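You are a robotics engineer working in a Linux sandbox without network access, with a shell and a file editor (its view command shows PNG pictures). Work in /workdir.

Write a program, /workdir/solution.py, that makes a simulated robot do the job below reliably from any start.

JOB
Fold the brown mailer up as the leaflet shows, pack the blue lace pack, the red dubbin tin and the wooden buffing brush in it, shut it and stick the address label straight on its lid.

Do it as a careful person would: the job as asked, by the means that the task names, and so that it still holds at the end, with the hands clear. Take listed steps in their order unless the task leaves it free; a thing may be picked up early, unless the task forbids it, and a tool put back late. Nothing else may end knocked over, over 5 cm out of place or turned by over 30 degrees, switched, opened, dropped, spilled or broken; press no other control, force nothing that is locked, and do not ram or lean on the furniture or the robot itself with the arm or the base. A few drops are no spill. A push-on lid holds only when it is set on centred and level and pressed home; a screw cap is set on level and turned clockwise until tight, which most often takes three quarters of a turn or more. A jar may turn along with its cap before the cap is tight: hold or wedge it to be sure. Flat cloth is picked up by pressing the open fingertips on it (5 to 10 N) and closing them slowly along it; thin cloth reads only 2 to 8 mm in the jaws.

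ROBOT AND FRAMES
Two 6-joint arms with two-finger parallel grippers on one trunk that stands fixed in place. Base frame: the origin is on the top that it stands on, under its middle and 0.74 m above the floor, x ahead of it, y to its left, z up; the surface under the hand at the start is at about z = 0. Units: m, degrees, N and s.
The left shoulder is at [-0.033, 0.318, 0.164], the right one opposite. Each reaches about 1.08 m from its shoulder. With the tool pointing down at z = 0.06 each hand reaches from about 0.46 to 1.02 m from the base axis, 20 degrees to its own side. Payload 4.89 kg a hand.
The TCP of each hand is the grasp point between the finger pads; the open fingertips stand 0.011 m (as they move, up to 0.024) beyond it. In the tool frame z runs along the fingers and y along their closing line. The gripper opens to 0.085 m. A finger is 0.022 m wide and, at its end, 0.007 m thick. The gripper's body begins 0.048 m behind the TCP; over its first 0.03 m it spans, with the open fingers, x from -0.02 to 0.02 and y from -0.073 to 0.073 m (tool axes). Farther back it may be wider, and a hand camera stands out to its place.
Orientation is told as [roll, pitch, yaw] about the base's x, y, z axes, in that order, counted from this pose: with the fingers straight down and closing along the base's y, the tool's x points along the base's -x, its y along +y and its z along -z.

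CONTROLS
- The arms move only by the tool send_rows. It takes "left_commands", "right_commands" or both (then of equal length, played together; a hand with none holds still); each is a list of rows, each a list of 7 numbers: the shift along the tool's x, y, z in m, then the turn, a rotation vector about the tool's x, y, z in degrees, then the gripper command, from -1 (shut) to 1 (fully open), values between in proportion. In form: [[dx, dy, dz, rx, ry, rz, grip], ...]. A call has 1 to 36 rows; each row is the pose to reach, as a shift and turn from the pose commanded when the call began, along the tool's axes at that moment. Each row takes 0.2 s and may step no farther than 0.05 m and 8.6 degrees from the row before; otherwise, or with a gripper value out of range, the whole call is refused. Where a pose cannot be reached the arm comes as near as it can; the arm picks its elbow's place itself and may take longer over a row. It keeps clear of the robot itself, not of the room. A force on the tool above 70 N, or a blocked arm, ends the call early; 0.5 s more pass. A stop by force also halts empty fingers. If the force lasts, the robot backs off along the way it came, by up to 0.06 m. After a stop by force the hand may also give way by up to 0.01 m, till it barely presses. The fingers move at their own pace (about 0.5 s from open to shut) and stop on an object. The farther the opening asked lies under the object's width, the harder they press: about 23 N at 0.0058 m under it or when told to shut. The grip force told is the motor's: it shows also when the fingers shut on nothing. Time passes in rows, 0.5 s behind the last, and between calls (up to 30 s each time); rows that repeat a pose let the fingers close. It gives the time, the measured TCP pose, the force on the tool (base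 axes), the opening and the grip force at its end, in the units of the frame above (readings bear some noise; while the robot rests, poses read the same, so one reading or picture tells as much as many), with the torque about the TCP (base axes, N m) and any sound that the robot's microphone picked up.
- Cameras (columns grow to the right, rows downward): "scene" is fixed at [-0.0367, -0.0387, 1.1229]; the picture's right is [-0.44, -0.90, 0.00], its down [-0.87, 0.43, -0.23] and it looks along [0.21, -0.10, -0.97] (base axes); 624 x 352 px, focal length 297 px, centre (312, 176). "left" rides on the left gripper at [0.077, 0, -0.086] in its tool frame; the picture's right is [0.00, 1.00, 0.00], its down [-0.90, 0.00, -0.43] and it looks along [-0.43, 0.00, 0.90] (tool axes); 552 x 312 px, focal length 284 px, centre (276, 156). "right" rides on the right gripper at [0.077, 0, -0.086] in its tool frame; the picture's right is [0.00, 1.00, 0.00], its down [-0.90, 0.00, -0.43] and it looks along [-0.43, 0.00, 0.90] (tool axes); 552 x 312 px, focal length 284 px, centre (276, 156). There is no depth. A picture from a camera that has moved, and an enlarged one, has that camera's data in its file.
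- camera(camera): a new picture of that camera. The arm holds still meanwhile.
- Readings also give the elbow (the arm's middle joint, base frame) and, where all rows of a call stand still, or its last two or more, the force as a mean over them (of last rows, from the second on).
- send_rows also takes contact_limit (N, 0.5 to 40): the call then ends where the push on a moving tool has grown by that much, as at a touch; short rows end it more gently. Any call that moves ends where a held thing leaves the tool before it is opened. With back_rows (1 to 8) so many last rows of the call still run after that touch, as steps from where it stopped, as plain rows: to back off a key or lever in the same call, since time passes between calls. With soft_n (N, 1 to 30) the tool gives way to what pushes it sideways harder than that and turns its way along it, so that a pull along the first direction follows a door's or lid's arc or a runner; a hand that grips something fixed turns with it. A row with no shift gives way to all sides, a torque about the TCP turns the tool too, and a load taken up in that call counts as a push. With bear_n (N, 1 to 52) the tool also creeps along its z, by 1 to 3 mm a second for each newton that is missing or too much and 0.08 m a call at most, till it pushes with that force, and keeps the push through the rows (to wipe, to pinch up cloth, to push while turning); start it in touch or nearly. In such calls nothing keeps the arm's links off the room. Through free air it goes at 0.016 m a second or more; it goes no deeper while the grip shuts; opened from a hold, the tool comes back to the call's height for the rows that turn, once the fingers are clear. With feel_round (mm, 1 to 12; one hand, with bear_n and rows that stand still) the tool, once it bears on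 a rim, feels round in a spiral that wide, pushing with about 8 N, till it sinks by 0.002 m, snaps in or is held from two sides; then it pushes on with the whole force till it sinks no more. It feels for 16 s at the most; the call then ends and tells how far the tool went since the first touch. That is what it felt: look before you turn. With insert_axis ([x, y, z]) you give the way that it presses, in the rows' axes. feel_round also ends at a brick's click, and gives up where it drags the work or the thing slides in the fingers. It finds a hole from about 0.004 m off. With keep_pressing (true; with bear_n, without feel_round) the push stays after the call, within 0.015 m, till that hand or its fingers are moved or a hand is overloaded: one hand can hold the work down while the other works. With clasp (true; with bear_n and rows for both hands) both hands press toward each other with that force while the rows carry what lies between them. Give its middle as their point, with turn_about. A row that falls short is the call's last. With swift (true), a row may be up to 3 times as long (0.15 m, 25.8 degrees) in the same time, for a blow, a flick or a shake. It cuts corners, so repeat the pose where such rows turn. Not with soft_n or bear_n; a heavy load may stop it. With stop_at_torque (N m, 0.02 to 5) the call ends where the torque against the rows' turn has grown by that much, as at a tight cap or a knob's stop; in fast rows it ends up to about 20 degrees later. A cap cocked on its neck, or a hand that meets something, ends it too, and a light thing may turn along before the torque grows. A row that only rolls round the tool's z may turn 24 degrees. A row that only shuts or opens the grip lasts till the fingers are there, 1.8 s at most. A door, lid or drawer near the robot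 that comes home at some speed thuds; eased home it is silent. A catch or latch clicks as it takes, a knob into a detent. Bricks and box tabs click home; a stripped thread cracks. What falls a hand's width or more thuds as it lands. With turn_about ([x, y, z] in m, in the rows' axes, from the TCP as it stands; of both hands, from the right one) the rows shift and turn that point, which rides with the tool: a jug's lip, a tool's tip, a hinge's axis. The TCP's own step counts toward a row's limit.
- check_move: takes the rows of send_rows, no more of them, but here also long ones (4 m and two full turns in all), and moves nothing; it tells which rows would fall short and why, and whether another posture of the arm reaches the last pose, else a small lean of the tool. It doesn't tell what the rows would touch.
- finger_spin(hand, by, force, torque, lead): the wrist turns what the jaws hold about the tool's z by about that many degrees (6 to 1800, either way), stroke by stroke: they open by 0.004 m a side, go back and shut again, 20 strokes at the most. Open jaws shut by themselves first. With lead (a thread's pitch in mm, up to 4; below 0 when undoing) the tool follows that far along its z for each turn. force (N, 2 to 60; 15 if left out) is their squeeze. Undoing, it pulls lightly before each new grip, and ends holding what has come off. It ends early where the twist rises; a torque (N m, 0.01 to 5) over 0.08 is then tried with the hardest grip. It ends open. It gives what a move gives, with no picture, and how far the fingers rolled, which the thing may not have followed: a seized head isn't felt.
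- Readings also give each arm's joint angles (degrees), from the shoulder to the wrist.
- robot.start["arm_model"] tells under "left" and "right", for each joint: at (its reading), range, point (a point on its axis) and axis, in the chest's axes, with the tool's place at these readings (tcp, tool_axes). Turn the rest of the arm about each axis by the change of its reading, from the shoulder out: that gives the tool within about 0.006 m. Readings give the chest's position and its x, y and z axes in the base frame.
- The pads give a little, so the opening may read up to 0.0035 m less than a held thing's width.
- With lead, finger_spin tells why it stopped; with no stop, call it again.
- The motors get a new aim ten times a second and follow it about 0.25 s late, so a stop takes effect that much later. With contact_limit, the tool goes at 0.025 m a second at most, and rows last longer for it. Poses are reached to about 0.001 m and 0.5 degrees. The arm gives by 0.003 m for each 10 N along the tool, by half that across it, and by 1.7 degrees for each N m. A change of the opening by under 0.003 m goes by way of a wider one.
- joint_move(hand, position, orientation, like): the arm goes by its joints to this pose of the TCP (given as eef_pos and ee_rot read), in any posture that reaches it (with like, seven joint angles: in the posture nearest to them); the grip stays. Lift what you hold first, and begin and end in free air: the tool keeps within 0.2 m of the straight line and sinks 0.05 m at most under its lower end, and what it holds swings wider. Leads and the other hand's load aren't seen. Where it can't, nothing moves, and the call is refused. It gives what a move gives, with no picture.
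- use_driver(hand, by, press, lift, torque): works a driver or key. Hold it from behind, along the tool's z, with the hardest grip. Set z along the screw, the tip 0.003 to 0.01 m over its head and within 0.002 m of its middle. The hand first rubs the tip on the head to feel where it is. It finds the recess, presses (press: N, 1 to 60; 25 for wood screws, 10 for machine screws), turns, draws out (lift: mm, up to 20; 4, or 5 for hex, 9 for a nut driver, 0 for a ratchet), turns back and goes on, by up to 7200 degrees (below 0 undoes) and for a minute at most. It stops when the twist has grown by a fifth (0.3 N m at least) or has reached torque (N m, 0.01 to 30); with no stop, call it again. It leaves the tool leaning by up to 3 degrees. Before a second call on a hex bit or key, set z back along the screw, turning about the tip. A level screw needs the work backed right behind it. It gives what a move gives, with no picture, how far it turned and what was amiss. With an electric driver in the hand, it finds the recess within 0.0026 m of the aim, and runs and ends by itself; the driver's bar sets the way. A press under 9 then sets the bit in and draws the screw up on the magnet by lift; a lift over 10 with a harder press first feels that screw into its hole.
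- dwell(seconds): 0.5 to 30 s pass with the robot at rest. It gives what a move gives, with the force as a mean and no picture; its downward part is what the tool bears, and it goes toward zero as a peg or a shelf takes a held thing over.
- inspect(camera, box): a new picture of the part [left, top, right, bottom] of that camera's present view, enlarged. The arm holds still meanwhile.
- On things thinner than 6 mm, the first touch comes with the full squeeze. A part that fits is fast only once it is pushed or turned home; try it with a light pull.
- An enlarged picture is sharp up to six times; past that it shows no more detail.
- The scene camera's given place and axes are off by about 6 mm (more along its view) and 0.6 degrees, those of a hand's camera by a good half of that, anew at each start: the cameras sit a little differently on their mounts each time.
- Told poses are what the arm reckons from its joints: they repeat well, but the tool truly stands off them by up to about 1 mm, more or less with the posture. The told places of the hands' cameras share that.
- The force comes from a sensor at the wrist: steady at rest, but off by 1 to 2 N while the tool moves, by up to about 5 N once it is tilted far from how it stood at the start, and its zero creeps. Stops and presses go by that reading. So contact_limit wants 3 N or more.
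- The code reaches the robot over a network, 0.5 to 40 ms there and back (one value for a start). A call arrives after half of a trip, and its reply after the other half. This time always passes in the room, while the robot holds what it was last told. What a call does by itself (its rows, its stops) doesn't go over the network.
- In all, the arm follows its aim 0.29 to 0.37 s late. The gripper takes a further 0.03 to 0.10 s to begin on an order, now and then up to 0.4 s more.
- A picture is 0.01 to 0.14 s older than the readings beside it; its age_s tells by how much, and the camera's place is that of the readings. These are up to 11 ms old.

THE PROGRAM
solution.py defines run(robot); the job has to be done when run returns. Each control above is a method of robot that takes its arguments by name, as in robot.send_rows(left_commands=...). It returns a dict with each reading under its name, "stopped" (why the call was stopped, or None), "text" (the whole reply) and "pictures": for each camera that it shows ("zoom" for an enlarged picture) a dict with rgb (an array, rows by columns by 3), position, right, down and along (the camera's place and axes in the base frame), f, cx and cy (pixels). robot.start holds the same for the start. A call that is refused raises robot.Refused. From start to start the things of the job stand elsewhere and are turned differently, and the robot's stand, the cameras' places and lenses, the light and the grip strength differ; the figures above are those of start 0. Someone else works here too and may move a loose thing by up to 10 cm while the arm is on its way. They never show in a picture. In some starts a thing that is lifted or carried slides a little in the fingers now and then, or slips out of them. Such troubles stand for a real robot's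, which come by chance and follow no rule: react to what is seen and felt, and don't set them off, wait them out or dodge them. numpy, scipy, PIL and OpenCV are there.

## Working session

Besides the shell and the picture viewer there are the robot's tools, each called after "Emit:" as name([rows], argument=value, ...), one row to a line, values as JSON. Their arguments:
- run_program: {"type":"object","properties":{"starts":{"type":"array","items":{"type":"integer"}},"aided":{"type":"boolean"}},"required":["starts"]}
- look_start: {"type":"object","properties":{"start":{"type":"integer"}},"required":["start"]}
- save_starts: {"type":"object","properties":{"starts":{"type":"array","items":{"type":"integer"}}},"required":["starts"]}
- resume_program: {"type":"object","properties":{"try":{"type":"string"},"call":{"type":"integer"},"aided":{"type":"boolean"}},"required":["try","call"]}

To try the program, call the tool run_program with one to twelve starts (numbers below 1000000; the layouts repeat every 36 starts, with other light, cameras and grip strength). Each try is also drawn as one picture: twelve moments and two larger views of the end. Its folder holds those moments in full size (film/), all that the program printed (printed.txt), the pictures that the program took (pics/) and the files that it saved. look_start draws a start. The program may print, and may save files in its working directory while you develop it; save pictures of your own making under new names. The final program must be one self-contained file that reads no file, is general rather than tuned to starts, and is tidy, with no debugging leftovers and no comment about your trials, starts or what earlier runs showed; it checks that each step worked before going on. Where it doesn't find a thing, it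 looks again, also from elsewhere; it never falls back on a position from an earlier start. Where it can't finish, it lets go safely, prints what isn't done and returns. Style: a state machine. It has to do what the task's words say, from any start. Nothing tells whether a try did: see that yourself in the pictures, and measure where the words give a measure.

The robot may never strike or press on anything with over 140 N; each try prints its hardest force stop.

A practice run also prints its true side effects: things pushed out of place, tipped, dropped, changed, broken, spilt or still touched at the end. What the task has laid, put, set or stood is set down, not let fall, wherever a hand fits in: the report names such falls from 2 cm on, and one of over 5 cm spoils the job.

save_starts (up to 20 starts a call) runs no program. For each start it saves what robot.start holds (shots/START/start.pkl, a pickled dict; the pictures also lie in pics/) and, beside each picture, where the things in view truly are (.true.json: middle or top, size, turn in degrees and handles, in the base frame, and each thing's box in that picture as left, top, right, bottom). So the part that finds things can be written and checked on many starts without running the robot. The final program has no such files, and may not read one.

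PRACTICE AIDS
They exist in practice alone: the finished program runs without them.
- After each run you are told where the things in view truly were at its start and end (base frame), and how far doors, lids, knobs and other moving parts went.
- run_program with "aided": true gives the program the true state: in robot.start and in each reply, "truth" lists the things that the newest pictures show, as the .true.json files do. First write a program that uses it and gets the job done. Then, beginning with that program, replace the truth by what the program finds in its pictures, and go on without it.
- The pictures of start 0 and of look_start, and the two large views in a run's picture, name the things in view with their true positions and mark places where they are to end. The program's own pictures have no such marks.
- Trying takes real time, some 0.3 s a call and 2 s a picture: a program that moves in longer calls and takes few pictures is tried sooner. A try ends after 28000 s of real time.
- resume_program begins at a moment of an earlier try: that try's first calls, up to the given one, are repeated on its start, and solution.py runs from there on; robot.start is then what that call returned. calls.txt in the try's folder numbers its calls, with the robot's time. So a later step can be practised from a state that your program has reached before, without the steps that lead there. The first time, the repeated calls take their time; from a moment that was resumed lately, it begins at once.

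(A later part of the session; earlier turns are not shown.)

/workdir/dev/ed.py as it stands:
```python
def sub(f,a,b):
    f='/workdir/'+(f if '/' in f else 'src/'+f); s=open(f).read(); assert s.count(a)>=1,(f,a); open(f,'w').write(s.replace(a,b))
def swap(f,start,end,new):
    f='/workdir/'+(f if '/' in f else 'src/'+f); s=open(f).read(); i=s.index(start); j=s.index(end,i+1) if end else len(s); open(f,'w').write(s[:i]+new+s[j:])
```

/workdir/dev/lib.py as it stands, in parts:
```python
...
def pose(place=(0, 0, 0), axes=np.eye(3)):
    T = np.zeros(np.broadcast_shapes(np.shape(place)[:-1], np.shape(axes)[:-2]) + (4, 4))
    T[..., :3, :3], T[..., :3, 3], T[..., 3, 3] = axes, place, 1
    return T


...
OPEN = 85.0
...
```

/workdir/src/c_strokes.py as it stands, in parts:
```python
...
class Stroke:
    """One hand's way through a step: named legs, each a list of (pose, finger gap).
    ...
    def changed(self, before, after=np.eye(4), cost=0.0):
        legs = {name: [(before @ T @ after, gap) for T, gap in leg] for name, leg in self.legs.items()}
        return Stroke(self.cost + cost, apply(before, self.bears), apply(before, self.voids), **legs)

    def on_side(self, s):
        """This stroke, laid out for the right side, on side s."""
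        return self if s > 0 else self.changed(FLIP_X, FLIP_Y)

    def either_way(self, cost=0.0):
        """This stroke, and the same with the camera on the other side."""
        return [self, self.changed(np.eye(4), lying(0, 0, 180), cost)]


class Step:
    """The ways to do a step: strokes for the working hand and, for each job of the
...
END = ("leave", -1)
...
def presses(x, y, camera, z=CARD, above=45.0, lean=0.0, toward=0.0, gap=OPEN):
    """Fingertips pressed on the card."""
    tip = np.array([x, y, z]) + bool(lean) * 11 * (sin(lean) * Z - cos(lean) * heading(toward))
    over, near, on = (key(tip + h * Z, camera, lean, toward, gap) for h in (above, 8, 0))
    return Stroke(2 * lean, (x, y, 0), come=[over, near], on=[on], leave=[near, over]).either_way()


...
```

```bash
cd /workdir; sed -n 1,300p src/d_plan.py
```

```text
# --------------------------------------------------------------------------
# Planning
# --------------------------------------------------------------------------

SNUG, TIGHT, ROOMY = -2.0, 6.0, 30.0  # clearances: the least at need, the least as a rule, and one that is ample
MAST = [Box(np.eye(4), (-48, -48, 0), (48, 48, 70)), Box(np.eye(4), (-95, -32, 65), (85, 32, 118)),
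        Box(pose((0, 0, 100), rot(Y, -9.6)), (-44, -22, 0), (22, 22, 1000))]
CEILING = 690.0  # the arms stay under any shelf over the table
ARM_FOOT, MAST_FOOT, SHOULDER_SWEEP = 70.0, 50.0, 222.0  # radii

# The feeder's frame is under the middle of its label, and the leaflet's under the middle of its lower edge.
BOARD_TOP, FEEDER_TOP, LEAFLET_FACE = 9.0, 75.3, pose(axes=rot(X, 60.5))
BLOCKS = {
    "leaflet": Box(LEAFLET_FACE, (-210, -80, -170), (210, 305, 0)),
    "board": Box(np.eye(4), (-70, -135, 0), (70, 135, 29)),
    "feeder": Box(np.eye(4), (-60, -16, 0), (60, 95, FEEDER_TOP)),
    "label": Box(np.eye(4), (-50, -47, -7), (50, 46, 1)),
    **{name: Box(np.eye(4), (-x / 2, -y / 2, 0), (x / 2, y / 2, z)) for name, (x, y, z) in GOODS.items()},
}


def inside(bounds, points):
    """How far points are inside the lowest and highest x and y."""
    x, y = points[..., 0], points[..., 1]
    (x0, y0), (x1, y1) = np.float32(bounds)
    return np.minimum(np.minimum(x - x0, x1 - x), np.minimum(y - y0, y1 - y))


class Room:
    """What is known of the things on the table."""

    def __init__(self):
        self.mailer = None
        self.folds, self.angles = {}, {}  # what the steps so far have done, and the creases' angles as last seen
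        self.frames, self.blocks = {}, {}  # of the other things, by name
        self.table = np.zeros((2, 2))  # its lowest and highest x and y
        self.walls = np.zeros((2, 2))  # the same for the space that the arms may use
        self.tight = TIGHT  # it grows where the robot won't go as near as that, and shrinks where nothing else fits
        self.shunned = []  # (a step's name, a spot where it has failed, the cost of trying there again)
        self.headroom = 0.0  # the hands keep above this while the table is not known

    def put(self, name, spot):
        """Notes where a thing is."""
        if name == "mailer":
            self.mailer = lying(*spot[:3])
            return
        self.frames[name] = lying(*spot, self.level_at(spot) if name in GOODS else FEEDER_TOP * (name == "label"))
        self.blocks[name] = BLOCKS[name].moved(self.frames[name])
        if name == "feeder":
            self.put("label", spot)

    def level_at(self, spot):
        """The height of what a loose thing lies on here: the mailer's floor, the board or the table."""
        for frame, half, level in ((self.mailer, (95, 59), CARD), (self.frames["board"], (70, 135), BOARD_TOP)):
            if (np.abs(apply(inv(frame), (*spot[:2], 0))[:2]) < half).all():
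                return level
        return 0.0

    def card(self, as_seen=False):
        """The mailer's blocks: with room for its lid's sway, or else just as it was seen."""
        if self.mailer is None:
            return []
        if as_seen:
            return mailer_boxes(self.mailer, [{**self.folds, **self.angles}], (0,))
        strays = {name: angle for name, angle in self.angles.items() if abs(angle - self.folds.get(name, 0)) > 12}
        return mailer_boxes(self.mailer, [self.folds, {**self.folds, **strays}])

    def arm_gap(self, balls, ignore=()):
        """An arm's distance from itself, the walls, the table and all that stands on it but the mailer."""
        boxes = MAST + [box for name, box in self.blocks.items() if name not in ignore]
        gaps = np.minimum(box_distance(boxes, balls), inside(self.walls, balls))
        heights = balls[..., LINKS, 2]
        gaps[..., LINKS] = np.minimum(gaps[..., LINKS], np.minimum(heights, CEILING - heights))
        if self.headroom:
            gaps[..., WRIST_ON] = np.minimum(gaps[..., WRIST_ON], balls[..., WRIST_ON, 2] - self.headroom)
        return np.nan_to_num(np.minimum(own_gap(balls), (gaps - ARM_RADII)[..., MOVING].min(-1)), nan=-np.inf)

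    def travel_gap(self, hand, q, gap, other, boxes, load=None):
        """The clearance of an arm on its way, with a load (balls in the tool's frame, radius)."""
        T, balls = arm_shape(hand, q, gap)
        moving, radii = balls[..., MOVING, :], ARM_RADII[MOVING]
        clear = np.minimum(np.minimum(self.arm_gap(balls), arms_gap(balls, other)), outreach(q) - 45)
        clear = np.minimum(clear, np.minimum(box_gap(boxes, moving, radii), (moving[..., 2] - radii).min(-1)))
        if load is not None:
            held, radii = np.float32(apply(T, load[0])), np.full(len(load[0]), load[1])
            boxes = boxes + MAST + list(self.blocks.values())
            for each in (box_gap(boxes, held, radii), ball_gap(held, radii, other, ARM_RADII),
                         ball_gap(held, radii, balls[..., :19, :], ARM_RADII[:19]), (held[..., 2] - radii).min(-1),
                         inside(self.table, held).min(-1)):
                clear = np.minimum(clear, each)
        return clear

    def on_table(self, frames, points, margin):
        return (inside(self.table, apply(frames, points)) > margin).all(-1)

    def off_table(self, frames, points, margin):
        return (inside(self.table, apply(frames, points)) < -margin).all(-1)

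    def steady(self, frames, rim):
        return self.on_table(frames, rim.mean(0)[None], 45)

    def mailer_gap(self, frames, rim, held=False):
        """For the mailer at each of these frames: its clearance, and how much of
        it lies flat in the slit under the robot's feet."""
        points = np.float32(apply(frames, rim))
        x, y, raised = points[..., 0], points[..., 1], rim[:, 2] > 2 * CARD
        feet = np.minimum(np.hypot(x - SHOULDER[0], np.abs(y) + SHOULDER[1]) - ARM_FOOT, np.hypot(x, y) - MAST_FOOT)
        gap = box_distance(self.blocks.values(), points).min(-1)
        gap = np.minimum(np.where(gap > 0, gap + 5, -10), inside(self.walls, points).min(-1))
        if raised.any():
            gap = np.minimum(gap, np.minimum(feet[..., raised], box_distance(MAST[1:], points[..., raised, :]) - 1).min(-1))
        borne = self.on_table(frames, np.zeros((1, 3)), 15) & (held | self.steady(frames, rim))
        return np.where(borne, gap, -np.inf), (feet <= 5).mean(-1)

    def swings_freely(self, hand, frames, rim):
        """Whether an arm's shoulder can swing past the mailer, at each of these frames."""
        tall = apply(frames, rim[rim[:, 2] > 95])[..., :2]
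        return (norm(tall - FEET[hand]) > SHOULDER_SWEEP + self.tight).all(-1)

    def rests(self):
        """Each arm's balls in those of its resting postures for which there is room."""
        shapes = {hand: arm_shape(hand, RESTS, OPEN)[1] for hand in HANDS}
        fits = {hand: self.arm_gap(shapes[hand]) > TIGHT for hand in HANDS}
        return {hand: shapes[hand][fits[hand]][:1 if fits[hand][:10].all() else None] for hand in HANDS}

    def leeway(self, hand, balls):
        """For each row of an arm's shapes: its clearance from the other arm, where that rests best."""
        clear = np.full(len(balls), -np.inf)
        for rest in self.rests[OTHER[hand]]:
            rows = clear < ROOMY
            clear[rows] = np.maximum(clear[rows], arms_gap(balls[rows], rest).min(1))
        return clear


def stroke_balls(room, hand, frames, keys, boxes=(), ignore=(), slack=0.0):
    """An arm's balls along keys, given in each of these frames, and its least clearance.
    The blocks `boxes`, given in the same frame as the keys, count for all but the gripper."""
    balls = np.zeros((len(frames), len(keys), len(ARM), 3), np.float32)
    clear = np.full(len(frames), -np.inf)
    if not len(frames):
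        return balls, clear
    q = joints(hand, frames[:, None] @ np.array([T for T, _ in keys]), slack)
    reached = np.isfinite(q).all((1, 2)) & (np.abs(np.diff(q, axis=1)) < 100).all((1, 2))
    if reached.any():
        balls[reached] = shape = arm_shape(hand, q[reached], np.array([gap for _, gap in keys]))[1]
        local = apply(np.float32(inv(frames[reached]))[:, None], shape[..., LINKS, :])
        clear[reached] = np.minimum(room.arm_gap(shape, ignore), box_gap(boxes, local, ARM_RADII[LINKS])).min(1)
    return balls, clear


def thinned(keys):
    """The keys that differ enough from the one before to be worth checking."""
    kept = keys[:1]
    for T, gap in keys[1:]:
        if norm(apply(T, [(0, 0, 0), (80, 0, -HAND)]) - apply(kept[-1][0], [(0, 0, 0), (80, 0, -HAND)])).max() > 35:
            kept.append((T, gap))
    return kept + keys[-1:]


def cramp(clear, least):
    """The cost of a small clearance, in mm of dragging."""
    return np.where(clear >= least, np.interp(clear, (0, 18, ROOMY), (600, 144, 0)), np.inf)


class Way:
    """A step with the hands chosen for it and their strokes."""

    def __init__(self, step, hand, work, helps):
        self.step, self.hand, self.helper, self.work, self.helps = step, hand, OTHER[hand], work, helps
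        self.legs, self.begun, self.taken = work.legs, False, None  # taken: the legs by which the hand got its load


def rate_work(room, step, hand, work, frames, least):
    """The working arm's balls and its clearance, for the mailer at each frame."""
    balls, clear = stroke_balls(room, hand, frames, thinned(work.keys()), step.before)
    fits = np.flatnonzero(clear >= least)
    clear[fits[np.isnan(joints(hand, frames[fits, None] @ np.array([T for T, _ in work.keys()]))).any((1, 2))]] = -np.inf
    for (leg, k), boxes in step.moments.items():
        fits = clear >= least
        clear[fits] = np.minimum(clear[fits], stroke_balls(room, hand, frames[fits], [work.legs[leg][k]], boxes)[1])
    fits = clear >= least
    if work.fetch:
        fetching = stroke_balls(room, hand, np.eye(4)[None], work.fetch.keys())[0]
        local = apply(inv(frames[fits])[:, None], fetching[..., WRIST_ON, :])
        clear[fits] = np.minimum(clear[fits], box_gap(step.before, local, ARM_RADII[WRIST_ON]).min(1))
    if not step.helps:
        clear[fits] = np.minimum(clear[fits], room.leeway(hand, balls[fits]))
    return balls, clear


def rate_step(room, steps, frames, least, limit=np.inf):
    """For the mailer at each frame: the cost of the best way among these steps, and that way."""
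    best, ways = np.zeros(len(frames)) + limit, [None] * len(frames)
    for step in steps:
        gaps, buried = zip(*(room.mailer_gap(frames, rim) for rim in step.rims))
        place_cost = step.cost + cramp(np.min(gaps, 0), least) / 2 + 1500 * np.max(buried, 0)
        for name, spot, cost in room.shunned:
            place_cost += cost * (name == step.name) * (spot_distance(spot_of(frames), spot) < 20)
        for hand in HANDS:
            place_cost[~room.swings_freely(hand, frames, step.rims[-1])] += 100 if step.helps else np.inf
        for hand in HANDS:
            works = [work for work in step.work if hand in work.hands]
            index = np.flatnonzero((place_cost < best) & bool(works))
            floor, holds = place_cost[index], {}
            for job, (strokes, during) in step.helps.items():
                boxes = step.boxes_in(during)
                holds[job] = [stroke_balls(room, OTHER[hand], frames[index], thinned(stroke.keys()[:-2]), boxes)
                              for stroke in strokes]
                for stroke, (_, clear) in zip(strokes, holds[job]):
                    clear[~room.on_table(frames[index], stroke.bears, 20)] = -np.inf
                floor = floor + cramp(np.max([clear for _, clear in holds[job]], 0), least)
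            for work in works:
                suited = room.on_table(frames[index], work.bears, 8) & room.off_table(frames[index], work.voids, 32)
                rows = np.flatnonzero((floor + work.cost < best[index]) & suited)
                if not len(rows):
                    continue
                balls, clear = rate_work(room, step, hand, work, frames[index[rows]], least)
                cost, picks = place_cost[index[rows]] + work.cost + cramp(clear, least), {}
                for job, (strokes, during) in step.helps.items():
                    alive = np.flatnonzero(cost < best[index[rows]])
                    near = stroke_balls(room, hand, frames[index[rows[alive]]], thinned(work.keys(during)))[0] \
                        if during else balls[alive]
                    costs = np.full((len(strokes), len(rows)), np.inf)
                    for k, (held, clear) in enumerate(holds[job]):
                        held, clear = held[rows[alive]], clear[rows[alive]]
                        fits = cramp(clear, least) + strokes[k].cost < costs[:, alive].min(0)
                        for working, moment in ((near, -1), (near if during else near[:, [0, -1]], 0)):
                            clear[fits] = np.minimum(clear[fits], arms_gap(working[fits], held[fits, moment, None]).min(1))
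                            fits &= clear >= least
                        costs[k, alive[fits]] = cramp(clear[fits], least) + strokes[k].cost
                    cost, picks[job] = cost + costs.min(0), [strokes[k] for k in costs.argmin(0)]
                for k in np.flatnonzero(cost < best[index[rows]]):
                    best[index[rows[k]]] = cost[k]
                    ways[index[rows[k]]] = Way(step, hand, work, {job: picks[job][k] for job in picks})
    return np.where([way is None for way in ways], np.inf, best), ways


def rate_fetch(room, hand, stroke, ignore):
    """The cost of a stroke, given in the base frame, on a thing that stays where it is."""
    balls, clear = stroke_balls(room, hand, np.eye(4)[None], stroke.keys(), ignore=ignore)
    return cramp(np.minimum(clear, room.leeway(hand, balls)), room.tight)[0] + stroke.cost


def folding_steps(room, folds):
    """The steps that may come next on the way from the blank to the open box."""
    if "front wall" not in folds:
        return front_wall_steps(folds)
    if "back wall" not in folds:
        return lid_lifting_steps(folds)
    if folds["back wall"] < 60:
        return back_wall_steps(folds, (room.angles if "back wall" in room.folds else folds)["back wall"])
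    return [step for side in SIDES if f"{side} inner wall" not in folds
            for step in (side_steps(folds, side, room.angles.get(f"{side} outer wall", 0))
                         if f"{side} front ear" in folds else ear_steps(folds, side))]


def packing_steps(room, folds):
    """The step that packs the first of the remaining goods that a hand can get at."""
    steps = []
    for name in (name for name in GOODS if name not in folds):
        picks = [stroke.changed(room.frames[name]) for stroke in goods_picks(name)]
        fetches = [min(((pick, hand, rate_fetch(room, hand, pick, ("board", name, *folds))) for pick in picks),
                       key=lambda fetch: fetch[2]) for hand in HANDS]
        steps = [Step("pack", folds, [goods_placing(name).after(*fetch) for fetch in fetches], {END: {name: True}})]
        if any(np.isfinite(cost) for _, _, cost in fetches):
            break
    return steps


def label_steps(room, folds):
    """The label may be taken by either free corner, and read from the front or else from the back."""
    steps = []
    for s in (1, -1):
        options = []
        for aside, camera in itertools.product((-50, -38, -25, -12, 0, 15, 30, 45, 60, 75, 90), (90, -90)):
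            peels = [label_peel(aside, camera, bend).on_side(s).changed(room.frames["label"]) for bend in (12, 25, 38, 50, 62)]
            for hand in HANDS:
                costs = [rate_fetch(room, hand, peel, ("label", "feeder")) for peel in peels]
                options.append((min(costs), hand, peels[np.argmin(costs)], aside, camera))
        options = [option for option in sorted(options, key=lambda option: option[0])[:6] if np.isfinite(option[0])]
        for turn in (0, 180):
            goal = lying(*LABEL_AT[:2], turn, LABEL_AT[2])
            lays = [label_lay(aside, camera).on_side(s).changed(goal).after(peel, hand, cost)
                    for cost, hand, peel, aside, camera in options]
            steps.append(Step("label", folds, lays, {END: {"label": True}}, 4 * turn,
                              hold=(label_holds(s, goal), ("free", "leave"))))
    return steps


def closing_steps(room, folds):
    """The steps that may come next on the way from the packed box to the labelled parcel."""
    wings = [step for side in SIDES if f"{side} lid wing" not in folds for step in wing_steps(folds, side)]
    if wings or "lid" not in folds:
        return wings or shutting_steps(folds)
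    if "label" not in folds:
        return label_steps(room, folds)
    return [] if "smoothing" in folds else smoothing_steps(folds)
```

Emit:
run_program(starts=[205,192], aided=true)

```text
start 205: the program ran to its end; ended at 1276 s after 650 calls; force stops 0; side effects: none; picture: runs/087_start205/film.png
truly, at the start (base frame, m): brown mailer middle [0.074, -0.234, 0.002], turned -29.0 degrees; blue lace pack middle [0.321, -0.768, 0.018], turned 46.0 degrees; red dubbin tin middle [0.255, -0.707, 0.018], turned 42.0 degrees; address label middle [0.08, 0.139, 0.075], turned -72.0 degrees; mailer leaflet middle [0.507, -0.257, 0.133], turned -90.0 degrees; goods board middle [0.252, -0.71, 0.005], turned 50.0 degrees; brown mailer right lid wing middle [0.274, -0.124, 0.002], turned to 0.0 degrees (shut 90.0, open 0.0)
truly, at the end (base frame, m): address label middle [0.34, 0.215, 0.078], turned 108.0 degrees; brown mailer lid middle [0.345, 0.201, 0.076], turned to 91.3 degrees (shut 90.0, open 0.0); brown mailer right wall top middle [0.314, 0.296, 0.078], turned to 92.5 degrees (shut 90.0, open 0.0); brown mailer left wall top middle [0.375, 0.105, 0.079], turned to 89.6 degrees (shut 90.0, open 0.0); brown mailer back wall middle [0.289, 0.183, 0.04], turned to 91.0 degrees (shut 90.0, open 0.0); brown mailer right lid wing middle [0.315, 0.288, 0.047], turned to 90.0 degrees (shut 90.0, open 0.0); brown mailer tuck flap middle [0.399, 0.218, 0.039], turned to 88.3 degrees (shut 90.0, open 0.0); brown mailer front wall middle [0.404, 0.22, 0.04], turned to 84.7 degrees (shut 90.0, open 0.0); brown mailer right inner wall middle [0.316, 0.293, 0.04], turned to 87.0 degrees (shut 90.0, open 0.0); brown mailer right outer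 wall middle [0.313, 0.3, 0.04], turned to 89.7 degrees (shut 90.0, open 0.0); brown mailer left lid wing middle [0.371, 0.113, 0.047], turned to 90.0 degrees (shut 90.0, open 0.0); brown mailer right front ear middle [0.349, 0.307, 0.041], turned to 89.5 degrees (shut 90.0, open 0.0); brown mailer left inner wall middle [0.374, 0.109, 0.041], turned to 89.9 degrees (shut 90.0, open 0.0); brown mailer left outer wall middle [0.376, 0.102, 0.04], turned to 89.7 degrees (shut 90.0, open 0.0); brown mailer left front ear middle [0.41, 0.116, 0.041], turned to 89.5 degrees (shut 90.0, open 0.0); label feeder middle [0.116, 0.151, 0.038], turned -73.0 degrees
truly, parts that move: brown mailer right lid wing turns from 90 (shut) to 0 (open) degrees: 0 at the start, 0 to 156.1 on the way, 90 at the end; brown mailer left lid wing turns from 90 (shut) to 0 (open) degrees: 0 at the start, 0 to 156.2 on the way, 90 at the end; brown mailer left back ear turns from 90 (shut) to 0 (open) degrees: 0 at the start, -36.8 to 90 on the way, 89.5 at the end; brown mailer lid turns from 90 (shut) to 0 (open) degrees: -0 at the start, -4.5 to 91.3 on the way, 91.3 at the end; brown mailer back wall turns from 90 (shut) to 0 (open) degrees: -0 at the start, -1.9 to 150.2 on the way, 91 at the end; brown mailer tuck flap turns from 90 (shut) to 0 (open) degrees: -0 at the start, -0 to 114.9 on the way, 88.3 at the end; brown mailer left outer wall turns from 90 (shut) to 0 (open) degrees: -0 at the start, -0 to 90.3 on the way, 89.7 at the end; brown mailer left wall top turns from 90 (shut) to 0 (open) degrees: 0 at the start, -0.1 to 96.4 on the way, 89.6 at the end
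verify: the step 'front wall' did not work
verify: the step 'front wall' did not work
verify: the step 'front wall' did not work
The parcel is packed, shut and labelled.
t1276 calls 650 pics 231 cpu 357

start 192: the program ran to its end; ended at 945 s after 568 calls; force stops 0; side effects: none; picture: runs/087_start192/film.png
truly, at the start (base frame, m): brown mailer middle [0.253, 0.41, 0.002], turned 110.0 degrees; blue lace pack middle [0.04, 0.871, 0.018], turned -124.0 degrees; brown mailer inside top [0.25, 0.409, 0.003], turned 110.0 degrees; red dubbin tin middle [0.115, 0.822, 0.018], turned -128.0 degrees; wooden buffing brush middle [0.196, 0.782, 0.019], turned -117.0 degrees; address label middle [0.211, 0.016, 0.075], turned 69.0 degrees; goods board middle [0.118, 0.827, 0.005], turned -120.0 degrees; brown mailer right inner wall middle [0.177, 0.622, 0.002], turned to 0.0 degrees (shut 90.0, open 0.0); brown mailer left inner wall middle [0.33, 0.199, 0.002], turned to 0.0 degrees (shut 90.0, open 0.0); brown mailer right wall top middle [0.191, 0.583, 0.002], turned to 0.0 degrees (shut 90.0, open 0.0); brown mailer left wall top middle [0.316, 0.238, 0.002], turned to 0.0 degrees (shut 90.0, open 0.0); label feeder middle [0.177, 0.029, 0.038], turned 69.0 degrees; brown mailer right outer wall middle [0.205, 0.544, 0.002], turned to -0.0 degrees (shut 90.0, open 0.0); brown mailer right front ear middle [0.301, 0.562, 0.002], turned to -0.0 degrees (shut 90.0, open 0.0); brown mailer left outer wall middle [0.302, 0.277, 0.002], turned to -0.0 degrees (shut 90.0, open 0.0); brown mailer left front ear middle [0.387, 0.324, 0.002], turned to -0.0 degrees (shut 90.0, open 0.0)
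truly, at the end (base frame, m): address label middle [0.295, -0.166, 0.078], turned 0.0 degrees; brown mailer lid middle [0.281, -0.17, 0.076], turned to 91.3 degrees (shut 90.0, open 0.0); brown mailer right wall top middle [0.382, -0.17, 0.079], turned to 87.7 degrees (shut 90.0, open 0.0); brown mailer left wall top middle [0.181, -0.171, 0.079], turned to 87.3 degrees (shut 90.0, open 0.0); brown mailer back wall middle [0.281, -0.112, 0.04], turned to 91.0 degrees (shut 90.0, open 0.0); brown mailer right lid wing middle [0.374, -0.168, 0.047], turned to 89.6 degrees (shut 90.0, open 0.0); brown mailer tuck flap middle [0.282, -0.227, 0.039], turned to 88.2 degrees (shut 90.0, open 0.0); brown mailer front wall middle [0.282, -0.234, 0.04], turned to 83.9 degrees (shut 90.0, open 0.0); brown mailer right inner wall middle [0.378, -0.17, 0.041], turned to 91.8 degrees (shut 90.0, open 0.0); brown mailer right outer wall middle [0.385, -0.17, 0.04], turned to 89.7 degrees (shut 90.0, open 0.0); brown mailer left lid wing middle [0.189, -0.169, 0.047], turned to 89.5 degrees (shut 90.0, open 0.0); brown mailer right front ear middle [0.382, -0.207, 0.041], turned to 89.7 degrees (shut 90.0, open 0.0); brown mailer left inner wall middle [0.185, -0.171, 0.041], turned to 92.1 degrees (shut 90.0, open 0.0); brown mailer left outer wall middle [0.178, -0.171, 0.04], turned to 89.7 degrees (shut 90.0, open 0.0); brown mailer left front ear middle [0.181, -0.208, 0.041], turned to 89.5 degrees (shut 90.0, open 0.0); label feeder middle [0.177, 0.029, 0.038], turned 69.0 degrees
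truly, parts that move: brown mailer right inner wall turns from 90 (shut) to 0 (open) degrees: 0 at the start, 0 to 109.9 on the way, 91.8 at the end; brown mailer left inner wall turns from 90 (shut) to 0 (open) degrees: 0 at the start, 0 to 109.8 on the way, 92.1 at the end; brown mailer right wall top turns from 90 (shut) to 0 (open) degrees: 0 at the start, -0.9 to 94.3 on the way, 87.7 at the end; brown mailer left wall top turns from 90 (shut) to 0 (open) degrees: 0 at the start, -0.1 to 95.3 on the way, 87.3 at the end; brown mailer right outer wall turns from 90 (shut) to 0 (open) degrees: -0 at the start, -0.3 to 90.3 on the way, 89.7 at the end; brown mailer right front ear turns from 90 (shut) to 0 (open) degrees: -0 at the start, -15.7 to 90 on the way, 89.7 at the end; brown mailer left outer wall turns from 90 (shut) to 0 (open) degrees: -0 at the start, -0 to 90.3 on the way, 89.7 at the end; brown mailer left front ear turns from 90 (shut) to 0 (open) degrees: -0 at the start, -15.7 to 90 on the way, 89.5 at the end
pick: the lace pack has moved
The parcel is packed, shut and labelled.
t944 calls 568 pics 212 cpu 94
```

```bash
cd /workdir/dev; grep -v "recover\|plan\|stop:" /workdir/runs/087_start205/trace.txt | cut -c1-130 | head -34; cat fws.py; python fws.py /workdir/runs/087_start205 /workdir/runs/087_start192 2>&1 | cut -c1-260; sed -n 138,180p ../src/c_strokes.py
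```

```text
#0 t0 survey table -145,-970,670,1020 walls -1000,-995,695,1045 ['-40,885', '180,890'] l(-2,2,-1) b(1,0,0) f(1,0,-0) lp(1,-0,-0) d
#37 t74 drag l_ to 14,-344,-29 p2 c0
#49 t119 drag l@ to 2,-283,2 p1 c0
#58 t139 drag l@ to 15,-181,43 p1 c0
#66 t159 drag l_ to 60,-144,43 p1 c0
#76 t202 front_wall l ERR(-0,-6,-2) p4 c0
#94 t241 verify !!Trouble: the step 'front wall' did not work [] p5 c1
#103 t248 front_wall l ERR(-1,-4,-2) p4 c0
#121 t313 verify !!Trouble: the step 'front wall' did not work [] p5 c1
#130 t320 drag l_ to 93,-140,49 p2 c0
#142 t363 front_wall l ERR(-3,-8,-4) p4 c0
#167 t420 verify !!Trouble: the step 'front wall' did not work [] fw=9 p5 c1
#176 t426 drag l_ to 113,-161,54 p2 c0
#188 t470 front_wall l ERR(-4,-9,-5) p4 c0
#207 t511 verify fw=82 p3 c0
#210 t511 drag r> to 290,-178,85 p2 c0
#222 t529 lift_lid r ERR(1,3,0) p4 c0
#245 t575 verify bw=57 p3 c0
#248 t575 drag r> to 288,-62,85 p2 c0
#260 t596 back_wall r p4 c0
#274 t634 verify fw=76 bw=89/84 rbe=-17 lbe=-37/-14 p3 c0
#277 t634 drag r> to 370,159,73 p2 c0
#289 t654 ears l ERR(3,-2,0) p4 c0
#304 t692 verify fw=82 bw=76 rfe=87 rbe=81 lbe=-17 p3 c0
#307 t692 drag r> to 293,79,97 p2 c0
#320 t712 drag l> to 434,360,-83 p2 c10
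#333 t754 ears l p4 c0
#346 t782 verify lfe=87 lbe=82 p4 c0
#353 t785 side l p4 c0
   #372 heard click, click
#368 t810 latch l p0 c0
#378 t825 verify fw=90 bw=85 lbe=90 low=90 lwt=90 liw=89 p3 c0
#381 t825 drag r> to 417,382,-95 p2 c0
#394 t843 side r p4 c0
"""fws.py RUN..: front wall lifts"""
import sys,re,glob,os
from lib import *
from data import replies,at
V=lambda v:','.join('%.0f'%x for x in v)
V1=lambda v:','.join('%.1f'%x for x in v)
def show(run):
    R=replies(run); L=open('/workdir/runs/%s/trace.txt'%run).read().split('\n')
    heads=[(int(m.group(1)),m.group(2),l) for l in L for m in [re.match(r'#(\d+) t\d+ (\w+)',l)] if m]
    for k,(c,name,l) in enumerate(heads):
        if name!='front_wall' or '!!' in l: continue
        hand='left' if 'wall l' in l else 'right'; end=heads[k+1][0]; T={}; S=[]
        for i,r in enumerate(R[:end+1]):
            for t in r.get('truth') or []: T[t['name']]=t
            if i<c or 'left_eef_pos' not in r: continue
            TRUE.clear(); TRUE.update(T); M=true_pose('brown mailer')
            S.append((M,r,T.get('brown mailer front wall',{}).get('now')))
        M0=S[-6][0]
        def tip(j,h=hand): r=S[j][1]; return apply(inv(M0)@at(r,h),(0,0,finger_length(50 if h==hand else 1000*r[h+'_finger_gap'])))
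        F=lambda j,h=hand: M0[:3,:3].T@S[j][1][h+'_contact_force']
        o=OTHER[hand]
        print(run[9:],'FAIL' if '!!' in heads[k+1][2] else 'ok  ',hand[0],'hold(%s g%.0f F%s)'%(V(tip(-6,o)[:2]),1000*S[-6][1][o+'_finger_gap'],V(F(-6,o))),'feel z%.1f F%.0f'%(tip(-7)[2],F(-7)[2]),'aside(%s) F%.0f'%(V1(tip(-6)),F(-6)[2]),'lift F%s fw%s'%(V(F(-5)),S[-5][2]),'moved',V(spot_of(inv(M0)@S[-5][0])))
for run in sys.argv[1:]:
    try: show(os.path.basename(run))
    except Exception as e: print(run,repr(e)[:50])
205 FAIL l hold(-65,24 g0 F-3,-10,37) feel z10.1 F0 aside(54.7,-159.3,2.2) F0 lift F3,-5,-1 fw5.9 moved 1,4,1
205 FAIL l hold(-64,25 g0 F-3,-8,35) feel z9.9 F-0 aside(56.0,-159.3,2.1) F1 lift F2,-4,-0 fw5.5 moved 2,4,2
205 FAIL l hold(-65,25 g0 F-3,-0,34) feel z7.5 F-1 aside(47.2,-162.8,0.9) F1 lift F0,-3,-1 fw5.1 moved 0,0,1
205 ok   l hold(-5,22 g0 F-7,-5,38) feel z10.2 F0 aside(53.4,-160.0,2.0) F0 lift F2,-4,-1 fw20.0 moved 0,-0,-0
192 ok   r hold(-65,23 g0 F6,6,42) feel z9.8 F0 aside(-52.0,-159.8,2.0) F0 lift F-2,-13,-0 fw13.5 moved 0,0,0
def under_panel(crease, outward, angle, radius, below):
    """A point on the outer side of a panel that is folded up by angle."""
    along, up = cos(angle) * outward + sin(angle) * Z, cos(angle) * Z - sin(angle) * outward
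    return np.asarray(crease, float) + radius * along - below * up


def front_wall_steps(folds):
    """One fingertip lifts the edge a little by friction and hands it over to the flank of the
    other. Both then fold the wall well past upright, so that it springs back to nearly upright."""
    def flanks(first, second):
        """The hand with its two fingers' leading corners at these (y, z)."""
        (y, z), (dy, dz) = np.add(first, second) / 2, np.subtract(first, second)
        turn = rot(Z, -atan2(dy, 56)) @ rot(Y, atan2(dz, 56))
        return pose((55, y, z), turn) @ tool((0, -11, 0), 270, gap=50), 50.0

    def level(y, z):
        return flanks((y, z), (y, z))

    def behind(angle, radius=58):
        return level(*under_panel((0, -58.9, 1.5), -Y, angle, radius, 1.5)[1:])

    edge = -135.5
    stroke = Stroke(
        bears=(55, -100, 0),
        come=[level(-110, 45), level(-85, 10)],
        on=[level(-85, CARD)],
        off=[level(-85, 10)],
        aside=[flanks((edge - 8, 10), (edge - 15, 11)), flanks((edge - 8, 2), (edge - 15, 3))],
        lift=[flanks((edge + a, za), (edge + b, zb)) for a, za, b, zb in
              ((-7, 0, -14, 1), (5, 0, -2, 1), (5, 0, -2, 1), (5, 4, -2, 1), (5, 9, -2, 1), (5, 9, 5, 1),
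               (-1, 9, 7, 1), (0, 9, 8, 9))],
        fold=[level(-58.9 - 70 * cos(a) - 1.5 * sin(a), 75 * sin(a) - 7) for a in (15, 25, 35, 45, 55, 65)]
        + [behind(a) for a in (75, 90, 105, 120, 132, 143)] + [behind(153, 56)],
        leave=[behind(a) for a in (120, 95, 70, 55)] + [behind(58, 115)])
    work = [way for each in (stroke, stroke.on_side(-1), stroke.changed(pose(-55 * X), cost=20)) for way in each.either_way()]
    hold = [way.on_side(s) for s in (1, -1) for x, lean, toward, gap in
            ((45, 0, 0, OPEN), (45, 18, 90, OPEN), (72, 25, 0, 0), (72, 30, 45, 0), (72, 35, 90, 0), (10, 32, 60, 0))
            for way in presses(x, 36 - lean / 8, 90, lean=lean, toward=toward, gap=gap)]
    changes = {moment: {"front wall": a} for moment, a in ((("fold", 1), 20), (("fold", -1), 145), (END, 80))}
    return [Step("front wall", folds, work, changes, hold=(hold, None))]


def behind_lid(toward, x, angle, radius):
```

```bash
cat > /tmp/e4.py <<'E'
from ed import *
swap('c_strokes.py','''    work = [way for each in (stroke, stroke.on_side(-1), stroke.changed(pose(-55''','''def behind_lid''','''    changes = {moment: {"front wall": a} for moment, a in ((("fold", 1), 20), (("fold", -1), 145), (END, 80))}
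    return [Step("front wall", folds, work.either_way(), changes, hold=(holds(x), None))
            for x, work in ((55, stroke), (-55, stroke.on_side(-1)), (0, stroke.changed(pose(-55 * X), cost=20)))]


''')
sub('c_strokes.py','''    edge = -135.5
    stroke = Stroke(''','''    def holds(pushed_at):
        """The blank would swivel about shut fingers that press far beside the push."""
        return [way.on_side(s) for s in (1, -1) for x, lean, toward, gap in
                ((45, 0, 0, OPEN), (45, 18, 90, OPEN), (72, 25, 0, 0), (72, 30, 45, 0), (72, 35, 90, 0), (10, 32, 60, 0))
                if gap or abs(s * x - pushed_at) < 70
                for way in presses(x, 36 - lean / 8, 90, lean=lean, toward=toward, gap=gap)]

    edge = -135.5
    stroke = Stroke(''')
E
cd /workdir/dev; python - < /tmp/e4.py; ./build.sh dev/t_rec.py; sed -n 300,500p ../src/d_plan.py; sed -n 1,137p ../src/c_strokes.py
```

```text
    return [] if "smoothing" in folds else smoothing_steps(folds)


def in_parts(function, frames, size=1500):
    return np.concatenate([function(frames[k:k + size]) for k in range(0, len(frames), size)], -1)


CELL = np.array([20.0, 20.0, 12.0])  # of the grid of the mailer's places and turns
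NEW_GRIP = 120.0


def grip_fits(room, hand, stroke, frames, rim, boxes, extra=0):
    """Whether a hand can keep its hold on the mailer at each of these frames.
    Close to the arm's own foot, fingertips that press while they move would jam."""
    balls, clear = stroke_balls(room, hand, frames, stroke.legs["come"][-1:], boxes, slack=-extra / 2)
    berth = room.tight + 6 + extra
    fits = (clear > berth) & room.on_table(frames, stroke.bears, 25 + berth) & room.swings_freely(OTHER[hand], frames, rim)
    if stroke.only_presses():
        fits &= norm(apply(frames, stroke.bears[0])[:, :2] - FEET[hand]) > 430
    fits[fits] = room.leeway(hand, balls[fits]) > berth
    return fits


def toll(gap, buried):
    """How many times a stretch of the mailer's way counts where it is tight."""
    return 1 + 6 * buried + np.clip(ROOMY - gap, 0, ROOMY) / 5


class DragMap:
    """The spots of a grid, and what it costs to drag the mailer there by its front wall.
    It sets out from any of the spots `sources`, each at its own cost."""

    def __init__(self, room, folds, sources, costs):
        self.grips = list(itertools.product(HANDS, drag_grips(folds)))
        boxes, rim, here = standing_boxes([folds]), mailer_rim(folds), sources[costs.argmin()]
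        low = np.minimum(sources[:, :2].min(0), (100, -450)) - 60
        high = np.maximum(sources[:, :2].max(0), (room.table[1, 0] - 80, 450)) + 60
        first = np.append(np.floor((low - here[:2]) / CELL[:2]), 0).astype(int)
        shape = (*np.ceil((high - low) / CELL[:2]).astype(int) + 1, round(360 / CELL[2]))
        cells = np.indices(shape).reshape(3, -1).T
        self.spots, count = here + (cells + first) * CELL, len(cells)
        number = np.full(np.add(shape, (1, 1, 0)), -1)
        number[tuple(cells.T)] = np.arange(count)

        def numbers(places):
            return number[tuple((places.astype(int) % number.shape).T)]

        starts = numbers(np.round((sources - here) / CELL) - first)
        gap, buried = in_parts(lambda frames: np.array(room.mailer_gap(frames, rim, True)), lying(*self.spots.T))
        free, steady = gap >= np.clip(gap[starts].min() - 1, 0, room.tight + 4), room.steady(lying(*self.spots.T), rim)
        free[starts] = steady[starts] = True

        # Layer 0 of the graph is the mailer let go of. Each grip has a layer above it; then come the sources.
        self.first_source = (len(self.grips) + 1) * count
        entries = self.first_source + np.arange(len(starts))
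        root = entries[-1] + 1
        edges = [(np.full(len(starts), root), entries, costs + 1), (entries, starts, np.ones(len(starts)))]
        for layer, grip in enumerate(self.grips, 1):
            sliding = grip[1].only_presses()
            fits = free & (steady | (not sliding))
            fits[fits] = in_parts(lambda frames: grip_fits(room, *grip, frames, rim, boxes), lying(*self.spots[fits].T))
            cell, stop = np.flatnonzero(fits), np.flatnonzero(fits & steady)
            fee = np.full(len(stop), NEW_GRIP / 2)
            edges += [(stop, layer * count + stop, fee), (layer * count + stop, stop, fee)]
            for move in filter(any, itertools.product((-1, 0, 1), (-1, 0, 1), (0,) if sliding else (-1, 0, 1))):
                beside = numbers(cells[cell] + move)
                a, b = (each[fits[beside] & (beside >= 0)] for each in (cell, beside))
                length = norm(move * CELL * (0.5, 0.5, 1.25)) * toll(gap[b], buried[b]) * (1 + sliding)
                edges.append((layer * count + a, layer * count + b, length))
        a, b, length = map(np.concatenate, zip(*edges))
        cost, self.before = dijkstra(sparse.csr_matrix((length, (a, b)), (root + 1,) * 2), True, root, True)
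        self.cost = cost[:count]

    def way_to(self, goal):
        """The source that a spot is reached from, and the first haul (hand, stroke, frames) or None."""
        nodes = [goal]
        while nodes[0] < self.first_source:
            nodes.insert(0, self.before[nodes[0]])
        layers, cells = np.divmod(nodes[2:], len(self.spots))
        haul = None
        if layers.any():
            spots = self.spots[cells[:layers.argmin()]]
            spots[:, 2] = np.unwrap(spots[:, 2], period=360)
            spots[1:-1] = (spots[:-2] + 2 * spots[1:-1] + spots[2:]) / 4
            hand, stroke = self.grips[layers[0] - 1]
            haul = hand, stroke, lying(*spots[:9 if stroke.only_presses() else None].T)
        return nodes[0] - self.first_source, haul


class ShoveTree:
    """The same for the flat blank and the shut box, which have no wall to take hold of:
    the spots that a few shoves in a row take them to. Later shoves are given more room."""

    def __init__(self, room, folds, sources, costs):
        self.room, self.boxes, self.rim = room, standing_boxes([folds]), mailer_rim(folds)
        self.spots, self.cost, self.ways = sources, costs, [(k, None) for k in range(len(costs))]
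        options = list(itertools.product(HANDS, shoves(folds)))
        newest = np.argsort(costs)[:200]
        for extra in (0, 6, 8, 8, 8, 8, 8, 8)[:3 if folds else None]:
            spots, costs, ways = [self.spots], [self.cost], list(self.ways)
            for hand, (stroke, motions) in options:
                for rows, frames, cost in self.outcomes(hand, stroke, motions, newest, extra):
                    spots.append(spot_of(frames[:, -1]))
                    costs.append(cost)
                    ways += [(self.ways[row][0], self.ways[row][1] or (hand, stroke, way)) for row, way in zip(rows, frames)]
            spots, costs = np.vstack(spots), np.concatenate(costs)
            order = np.argsort(costs)
            kept = order[np.unique(np.round(spots[order] / CELL), axis=0, return_index=True)[1]]
            newest = np.flatnonzero(kept >= len(self.ways))
            newest = np.random.default_rng(0).permutation(newest)[:300 if room.tight >= TIGHT else 700]
            self.spots, self.cost, self.ways = spots[kept], costs[kept], [ways[k] for k in kept]

    def outcomes(self, hand, stroke, motions, rows, extra):
        """For each length of a shove: the rows that it can set out from, the mailer's frames and the costs."""
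        def fits(frames):
            return grip_fits(self.room, hand, stroke, frames, self.rim, self.boxes, extra)

        rows = rows[fits(lying(*self.spots[rows].T))]
        frames = (lying(*self.spots[rows].T)[:, None, None] @ motions).reshape(-1, *motions.shape[1:])
        least = np.clip(self.room.mailer_gap(frames[:, 0], self.rim)[0] - 1, 0, self.room.tight + 6 + extra)
        rows = np.repeat(rows, len(motions))
        cost = self.cost[rows] + NEW_GRIP * (1 + stroke.only_presses() / 2)
        for k in range(1, motions.shape[1]):
            gap, buried = self.room.mailer_gap(frames[:, k], self.rim)
            cost, alive = cost + 12 * toll(gap, buried), (gap >= least) & fits(frames[:, k])
            rows, frames, least, cost = rows[alive], frames[alive], least[alive], cost[alive]
            if not len(rows):
                return
            yield rows, frames[:, :k + 1], cost

    def way_to(self, goal):
        return self.ways[goal]


def hauls(room, folds, sources=None, costs=np.zeros(1)):
    kind = DragMap if "front wall" in folds and "lid" not in folds else ShoveTree
    return kind(room, folds, spot_of(room.mailer)[None] if sources is None else sources, costs)


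def rate_spots(room, steps, spots, fares, slack=0.0, best=np.inf):
    """The cost of getting to each spot and doing one of the steps there, and the ways.
    Spots that cost more than the best one by over `slack` are left out."""
    costs, ways = np.full(len(fares), np.inf), np.empty(len(fares), object)
    order = np.argsort(fares)
    for k in range(0, len(order), 500):
        rows = order[k:k + 500][fares[order[k:k + 500]] < best + slack]
        if not len(rows):
            break
        costs[rows], ways[rows] = rate_step(room, steps, lying(*spots[rows].T), room.tight + 4, best + slack - fares[rows])
        costs[rows] += fares[rows]
        best = min(best, costs[rows].min())
    return costs, ways


def spot_distance(a, b):
    return norm(wrap(a - b, np.array([1e9, 1e9, 360])) * (1, 1, 2.5))


def plan_ahead(room, next_steps, folds, slack, *sources):
    """Finds places for all the steps of a stage, so that none leads into a dead end.
    Returns the source set out from and a list of (a step's result, its spot), or None."""
    groups = [list(group) for _, group in itertools.groupby(next_steps(room, folds), lambda step: step.result)]
    if not groups:
        return sources[1].argmin(), []
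    reach, options = hauls(room, folds, *sources), []
    for steps in groups:
        best = min((costs.min() for costs, _ in options), default=np.inf)
        options.append((rate_spots(room, steps, reach.spots, reach.cost, slack, best)[0], steps[0].result))
    for costs, result in sorted(options, key=lambda option: option[0].min()):
        rows = np.flatnonzero(np.isfinite(costs))
        found = len(rows) and plan_ahead(room, next_steps, {**folds, **result}, slack, reach.spots[rows], costs[rows])
        if found:
            row = rows[found[0]]
            return reach.way_to(row)[0], [(result, reach.spots[row])] + found[1]
    return None


def plan_stage(room, next_steps):
    """An itinerary for a stage, with less clearance where it takes that, or else a free choice of its next step."""
    while True:
        found = plan_ahead(room, next_steps, room.folds, 300) or plan_ahead(room, next_steps, room.folds, np.inf)
        if found or room.tight <= SNUG:
            return found[1] if found else [(None, None)]
        room.tight -= 4


def plan_step(room, steps, content, aim=None):
    """Returns the next haul toward where one of the steps can be done, near the spot `aim`, or
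    else the way to do it here, if any. The mailer stays where it is if that costs under `content`."""
    def detour(spots):
        return 0 if aim is None else 10 * np.maximum(spot_distance(spots, aim) - 20, 0)

    (best,), (way,) = rate_step(room, steps, room.mailer[None], room.tight)
    best += detour(spot_of(room.mailer))
    if best >= content:
        reach = hauls(room, room.folds)
        costs = rate_spots(room, steps, reach.spots, reach.cost + detour(reach.spots), best=best)[0]
        if costs.min() < best - 10:
            return reach.way_to(costs.argmin())[1], None
    return None, way



# --------------------------------------------------------------------------
# What the hands do, in the mailer's frame
# --------------------------------------------------------------------------

class Stroke:
    """One hand's way through a step: named legs, each a list of (pose, finger gap).
    It begins and ends in free air. It needs the table under the points `bears` and none under
    `voids`. `fetch` is a stroke in the base frame by which the hand first gets what it brings."""

    def __init__(self, cost=0.0, bears=(), voids=(), **legs):
        self.cost, self.legs = cost, legs
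        self.bears, self.voids = np.reshape(bears, (-1, 3)), np.reshape(voids, (-1, 3))
        self.hands, self.fetch = HANDS, None

    def after(self, fetch, hand, cost):
        stroke = self.changed(np.eye(4), cost=cost)
        stroke.hands, stroke.fetch = (hand,), fetch
        return stroke

    def only_presses(self):
        return list(self.legs) == ["come", "on", "leave"]

    def keys(self, names=None):
        return [key for name, leg in self.legs.items() if names is None or name in names for key in leg]

    def changed(self, before, after=np.eye(4), cost=0.0):
        legs = {name: [(before @ T @ after, gap) for T, gap in leg] for name, leg in self.legs.items()}
        return Stroke(self.cost + cost, apply(before, self.bears), apply(before, self.voids), **legs)

    def on_side(self, s):
        """This stroke, laid out for the right side, on side s."""
        return self if s > 0 else self.changed(FLIP_X, FLIP_Y)

    def either_way(self, cost=0.0):
        """This stroke, and the same with the camera on the other side."""
        return [self, self.changed(np.eye(4), lying(0, 0, 180), cost)]


class Step:
    """The ways to do a step: strokes for the working hand and, for each job of the
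    other hand, its strokes and the legs of the work that it lasts through (None for all).
    `changes` are the folds that the mailer goes through, by (leg, key) of the work."""

    def __init__(self, name, folds, work, changes, cost=0.0, **helps):
        self.name, self.work, self.cost, self.helps = name, work, cost, helps
        shapes = {moment: {**folds, **change} for moment, change in changes.items()}
        self.result = list(changes.values())[-1]
        self.before = standing_boxes([folds])
        self.moments = {moment: standing_boxes([shape]) for moment, shape in shapes.items()}
        self.rims = [mailer_rim(shape) for shape in shapes.values()]

    def boxes_in(self, legs):
        """The mailer's blocks all through these legs of the work (None for all)."""
        during = [box for (leg, _), boxes in self.moments.items() if not legs or leg in legs for box in boxes]
        return list({box.frame.tobytes(): box for box in during}.values()) or self.before

    def only(self, work):
        step = copy.copy(self)
        step.work = [work]
        return step


END = ("leave", -1)


def key(tip, camera, lean=0.0, toward=0.0, gap=0.0):
    return tool(tip, camera, lean, toward, gap), gap


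def presses(x, y, camera, z=CARD, above=45.0, lean=0.0, toward=0.0, gap=OPEN):
    """Fingertips pressed on the card."""
    tip = np.array([x, y, z]) + bool(lean) * 11 * (sin(lean) * Z - cos(lean) * heading(toward))
    over, near, on = (key(tip + h * Z, camera, lean, toward, gap) for h in (above, 8, 0))
    return Stroke(2 * lean, (x, y, 0), come=[over, near], on=[on], leave=[near, over]).either_way()


def front_pinches(places, roll=0, bears=(), heel=185, height=44):
    """The front wall taken from above at these (x, lean along it), to tip the mailer's
    right side up by `roll` about a line that lies `heel` from its middle."""
    strokes = []
    for x, lean in places:
        over, astride, down = (key((x, y, z), 0, lean, 0, 60) for y, z in ((-68, 100), (-68, 60), (-58.9, height)))
        legs = dict(come=[over, astride, down], shut=[(down[0], 0.0)])
        if roll:
            legs["tip"] = [(hinge((-heel * np.sign(roll), 0, 0), Y, -roll) @ down[0], 0.0)]
        strokes += Stroke(2 * abs(lean), bears, **legs, leave=[astride, over]).either_way()
    return strokes


def edge_pushes(x, y, outward, z, rim):
    """Fingers that push an edge at (x, y), and the frames that the mailer goes through then.
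    Open fingers push it straight on. Pushed off its middle by shut fingers, it swings about a
    point on the other side of its middle, the farther off the more its weight is spread."""
    middle, along = rim.mean(0) * (1, 1, 0), heading(outward + 90)
    lever, spread = ((x, y, 0) - middle) @ along, 0.87 * np.mean(norm(rim[rim[:, 2] < CARD] - middle) ** 2)
    if x * y:
        gap, motion = 0.0, hinge(middle - spread / lever * along, Z, np.clip(lever / 14, -10, 10) * np.arange(8))
    else:
        gap, motion = 75.0, pose(np.outer(-20 * np.arange(8), heading(outward)))
    over, near, on, push, off = (key((x, y, z + up) + out * heading(outward), outward, gap=gap)
                                 for out, up in ((22, 45), (22, 8), (22, 0), (11, 0), (22, 3)))
    stroke = Stroke(0, (x, y, 0), come=[over, near], on=[on], push=[push], leave=[off, over])
    return [(way, motion[None]) for way in stroke.either_way()]


CREEP = 0.84  # the share of their way that the card follows pressed fingertips


def slides(x, y):
    """Fingertips that press on the card at (x, y) and draw it any way; it trails a little behind them."""
    shifts = np.array([np.outer(18 * np.arange(8), heading(way)) for way in range(0, 360, 30)])
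    turns = np.cross((x, y - 66, 0), shifts)[..., 2] / 3300
    return [(stroke, pose(shifts) @ hinge((x, y, 0), Z, turns)) for stroke in presses(x, y, 90 * (x == 0), gap=0.0)]


def shoves(folds):
    """The ways to move the flat blank or the shut box: (stroke, the motions that it can give)."""
    if folds:
        edges = [(x, 60.5 * s, 90 * s, 50) for x in (-80, 0, 80) for s in (-1, 1)] + [(105, 0, 0, 50), (-105, 0, 180, 50)]
        places = []
    else:
        right = [(88, 280, 0), (152, 176, -37), (225, 54.5, 90), (225, -54.5, 270), (154, -95, 0), (263, 30, 0)]
        edges = [(0, -135.5, 270, 0), (0, 321, 90, 0)]
        edges += [(s * x, y, 90 - s * (90 - outward), 0) for x, y, outward in right for s in (1, -1)]
        places = [(0, 235), (0, -95), (220, 0), (-220, 0)]
    return ([shove for edge in edges for shove in edge_pushes(*edge, mailer_rim(folds))]
            + [shove for place in places for shove in slides(*place)])


def drag_grips(folds):
    """The holds for the half-made box: a pinch on its front wall, and a press on a flat side flap."""
    flaps = [220 * s for side, s in SIDES.items() if f"{side} outer wall" not in folds]
    return front_pinches([(-65, 0), (65, 0)], height=54) + [grip for x in flaps for grip in presses(x, 0, 0, gap=0.0)]
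```

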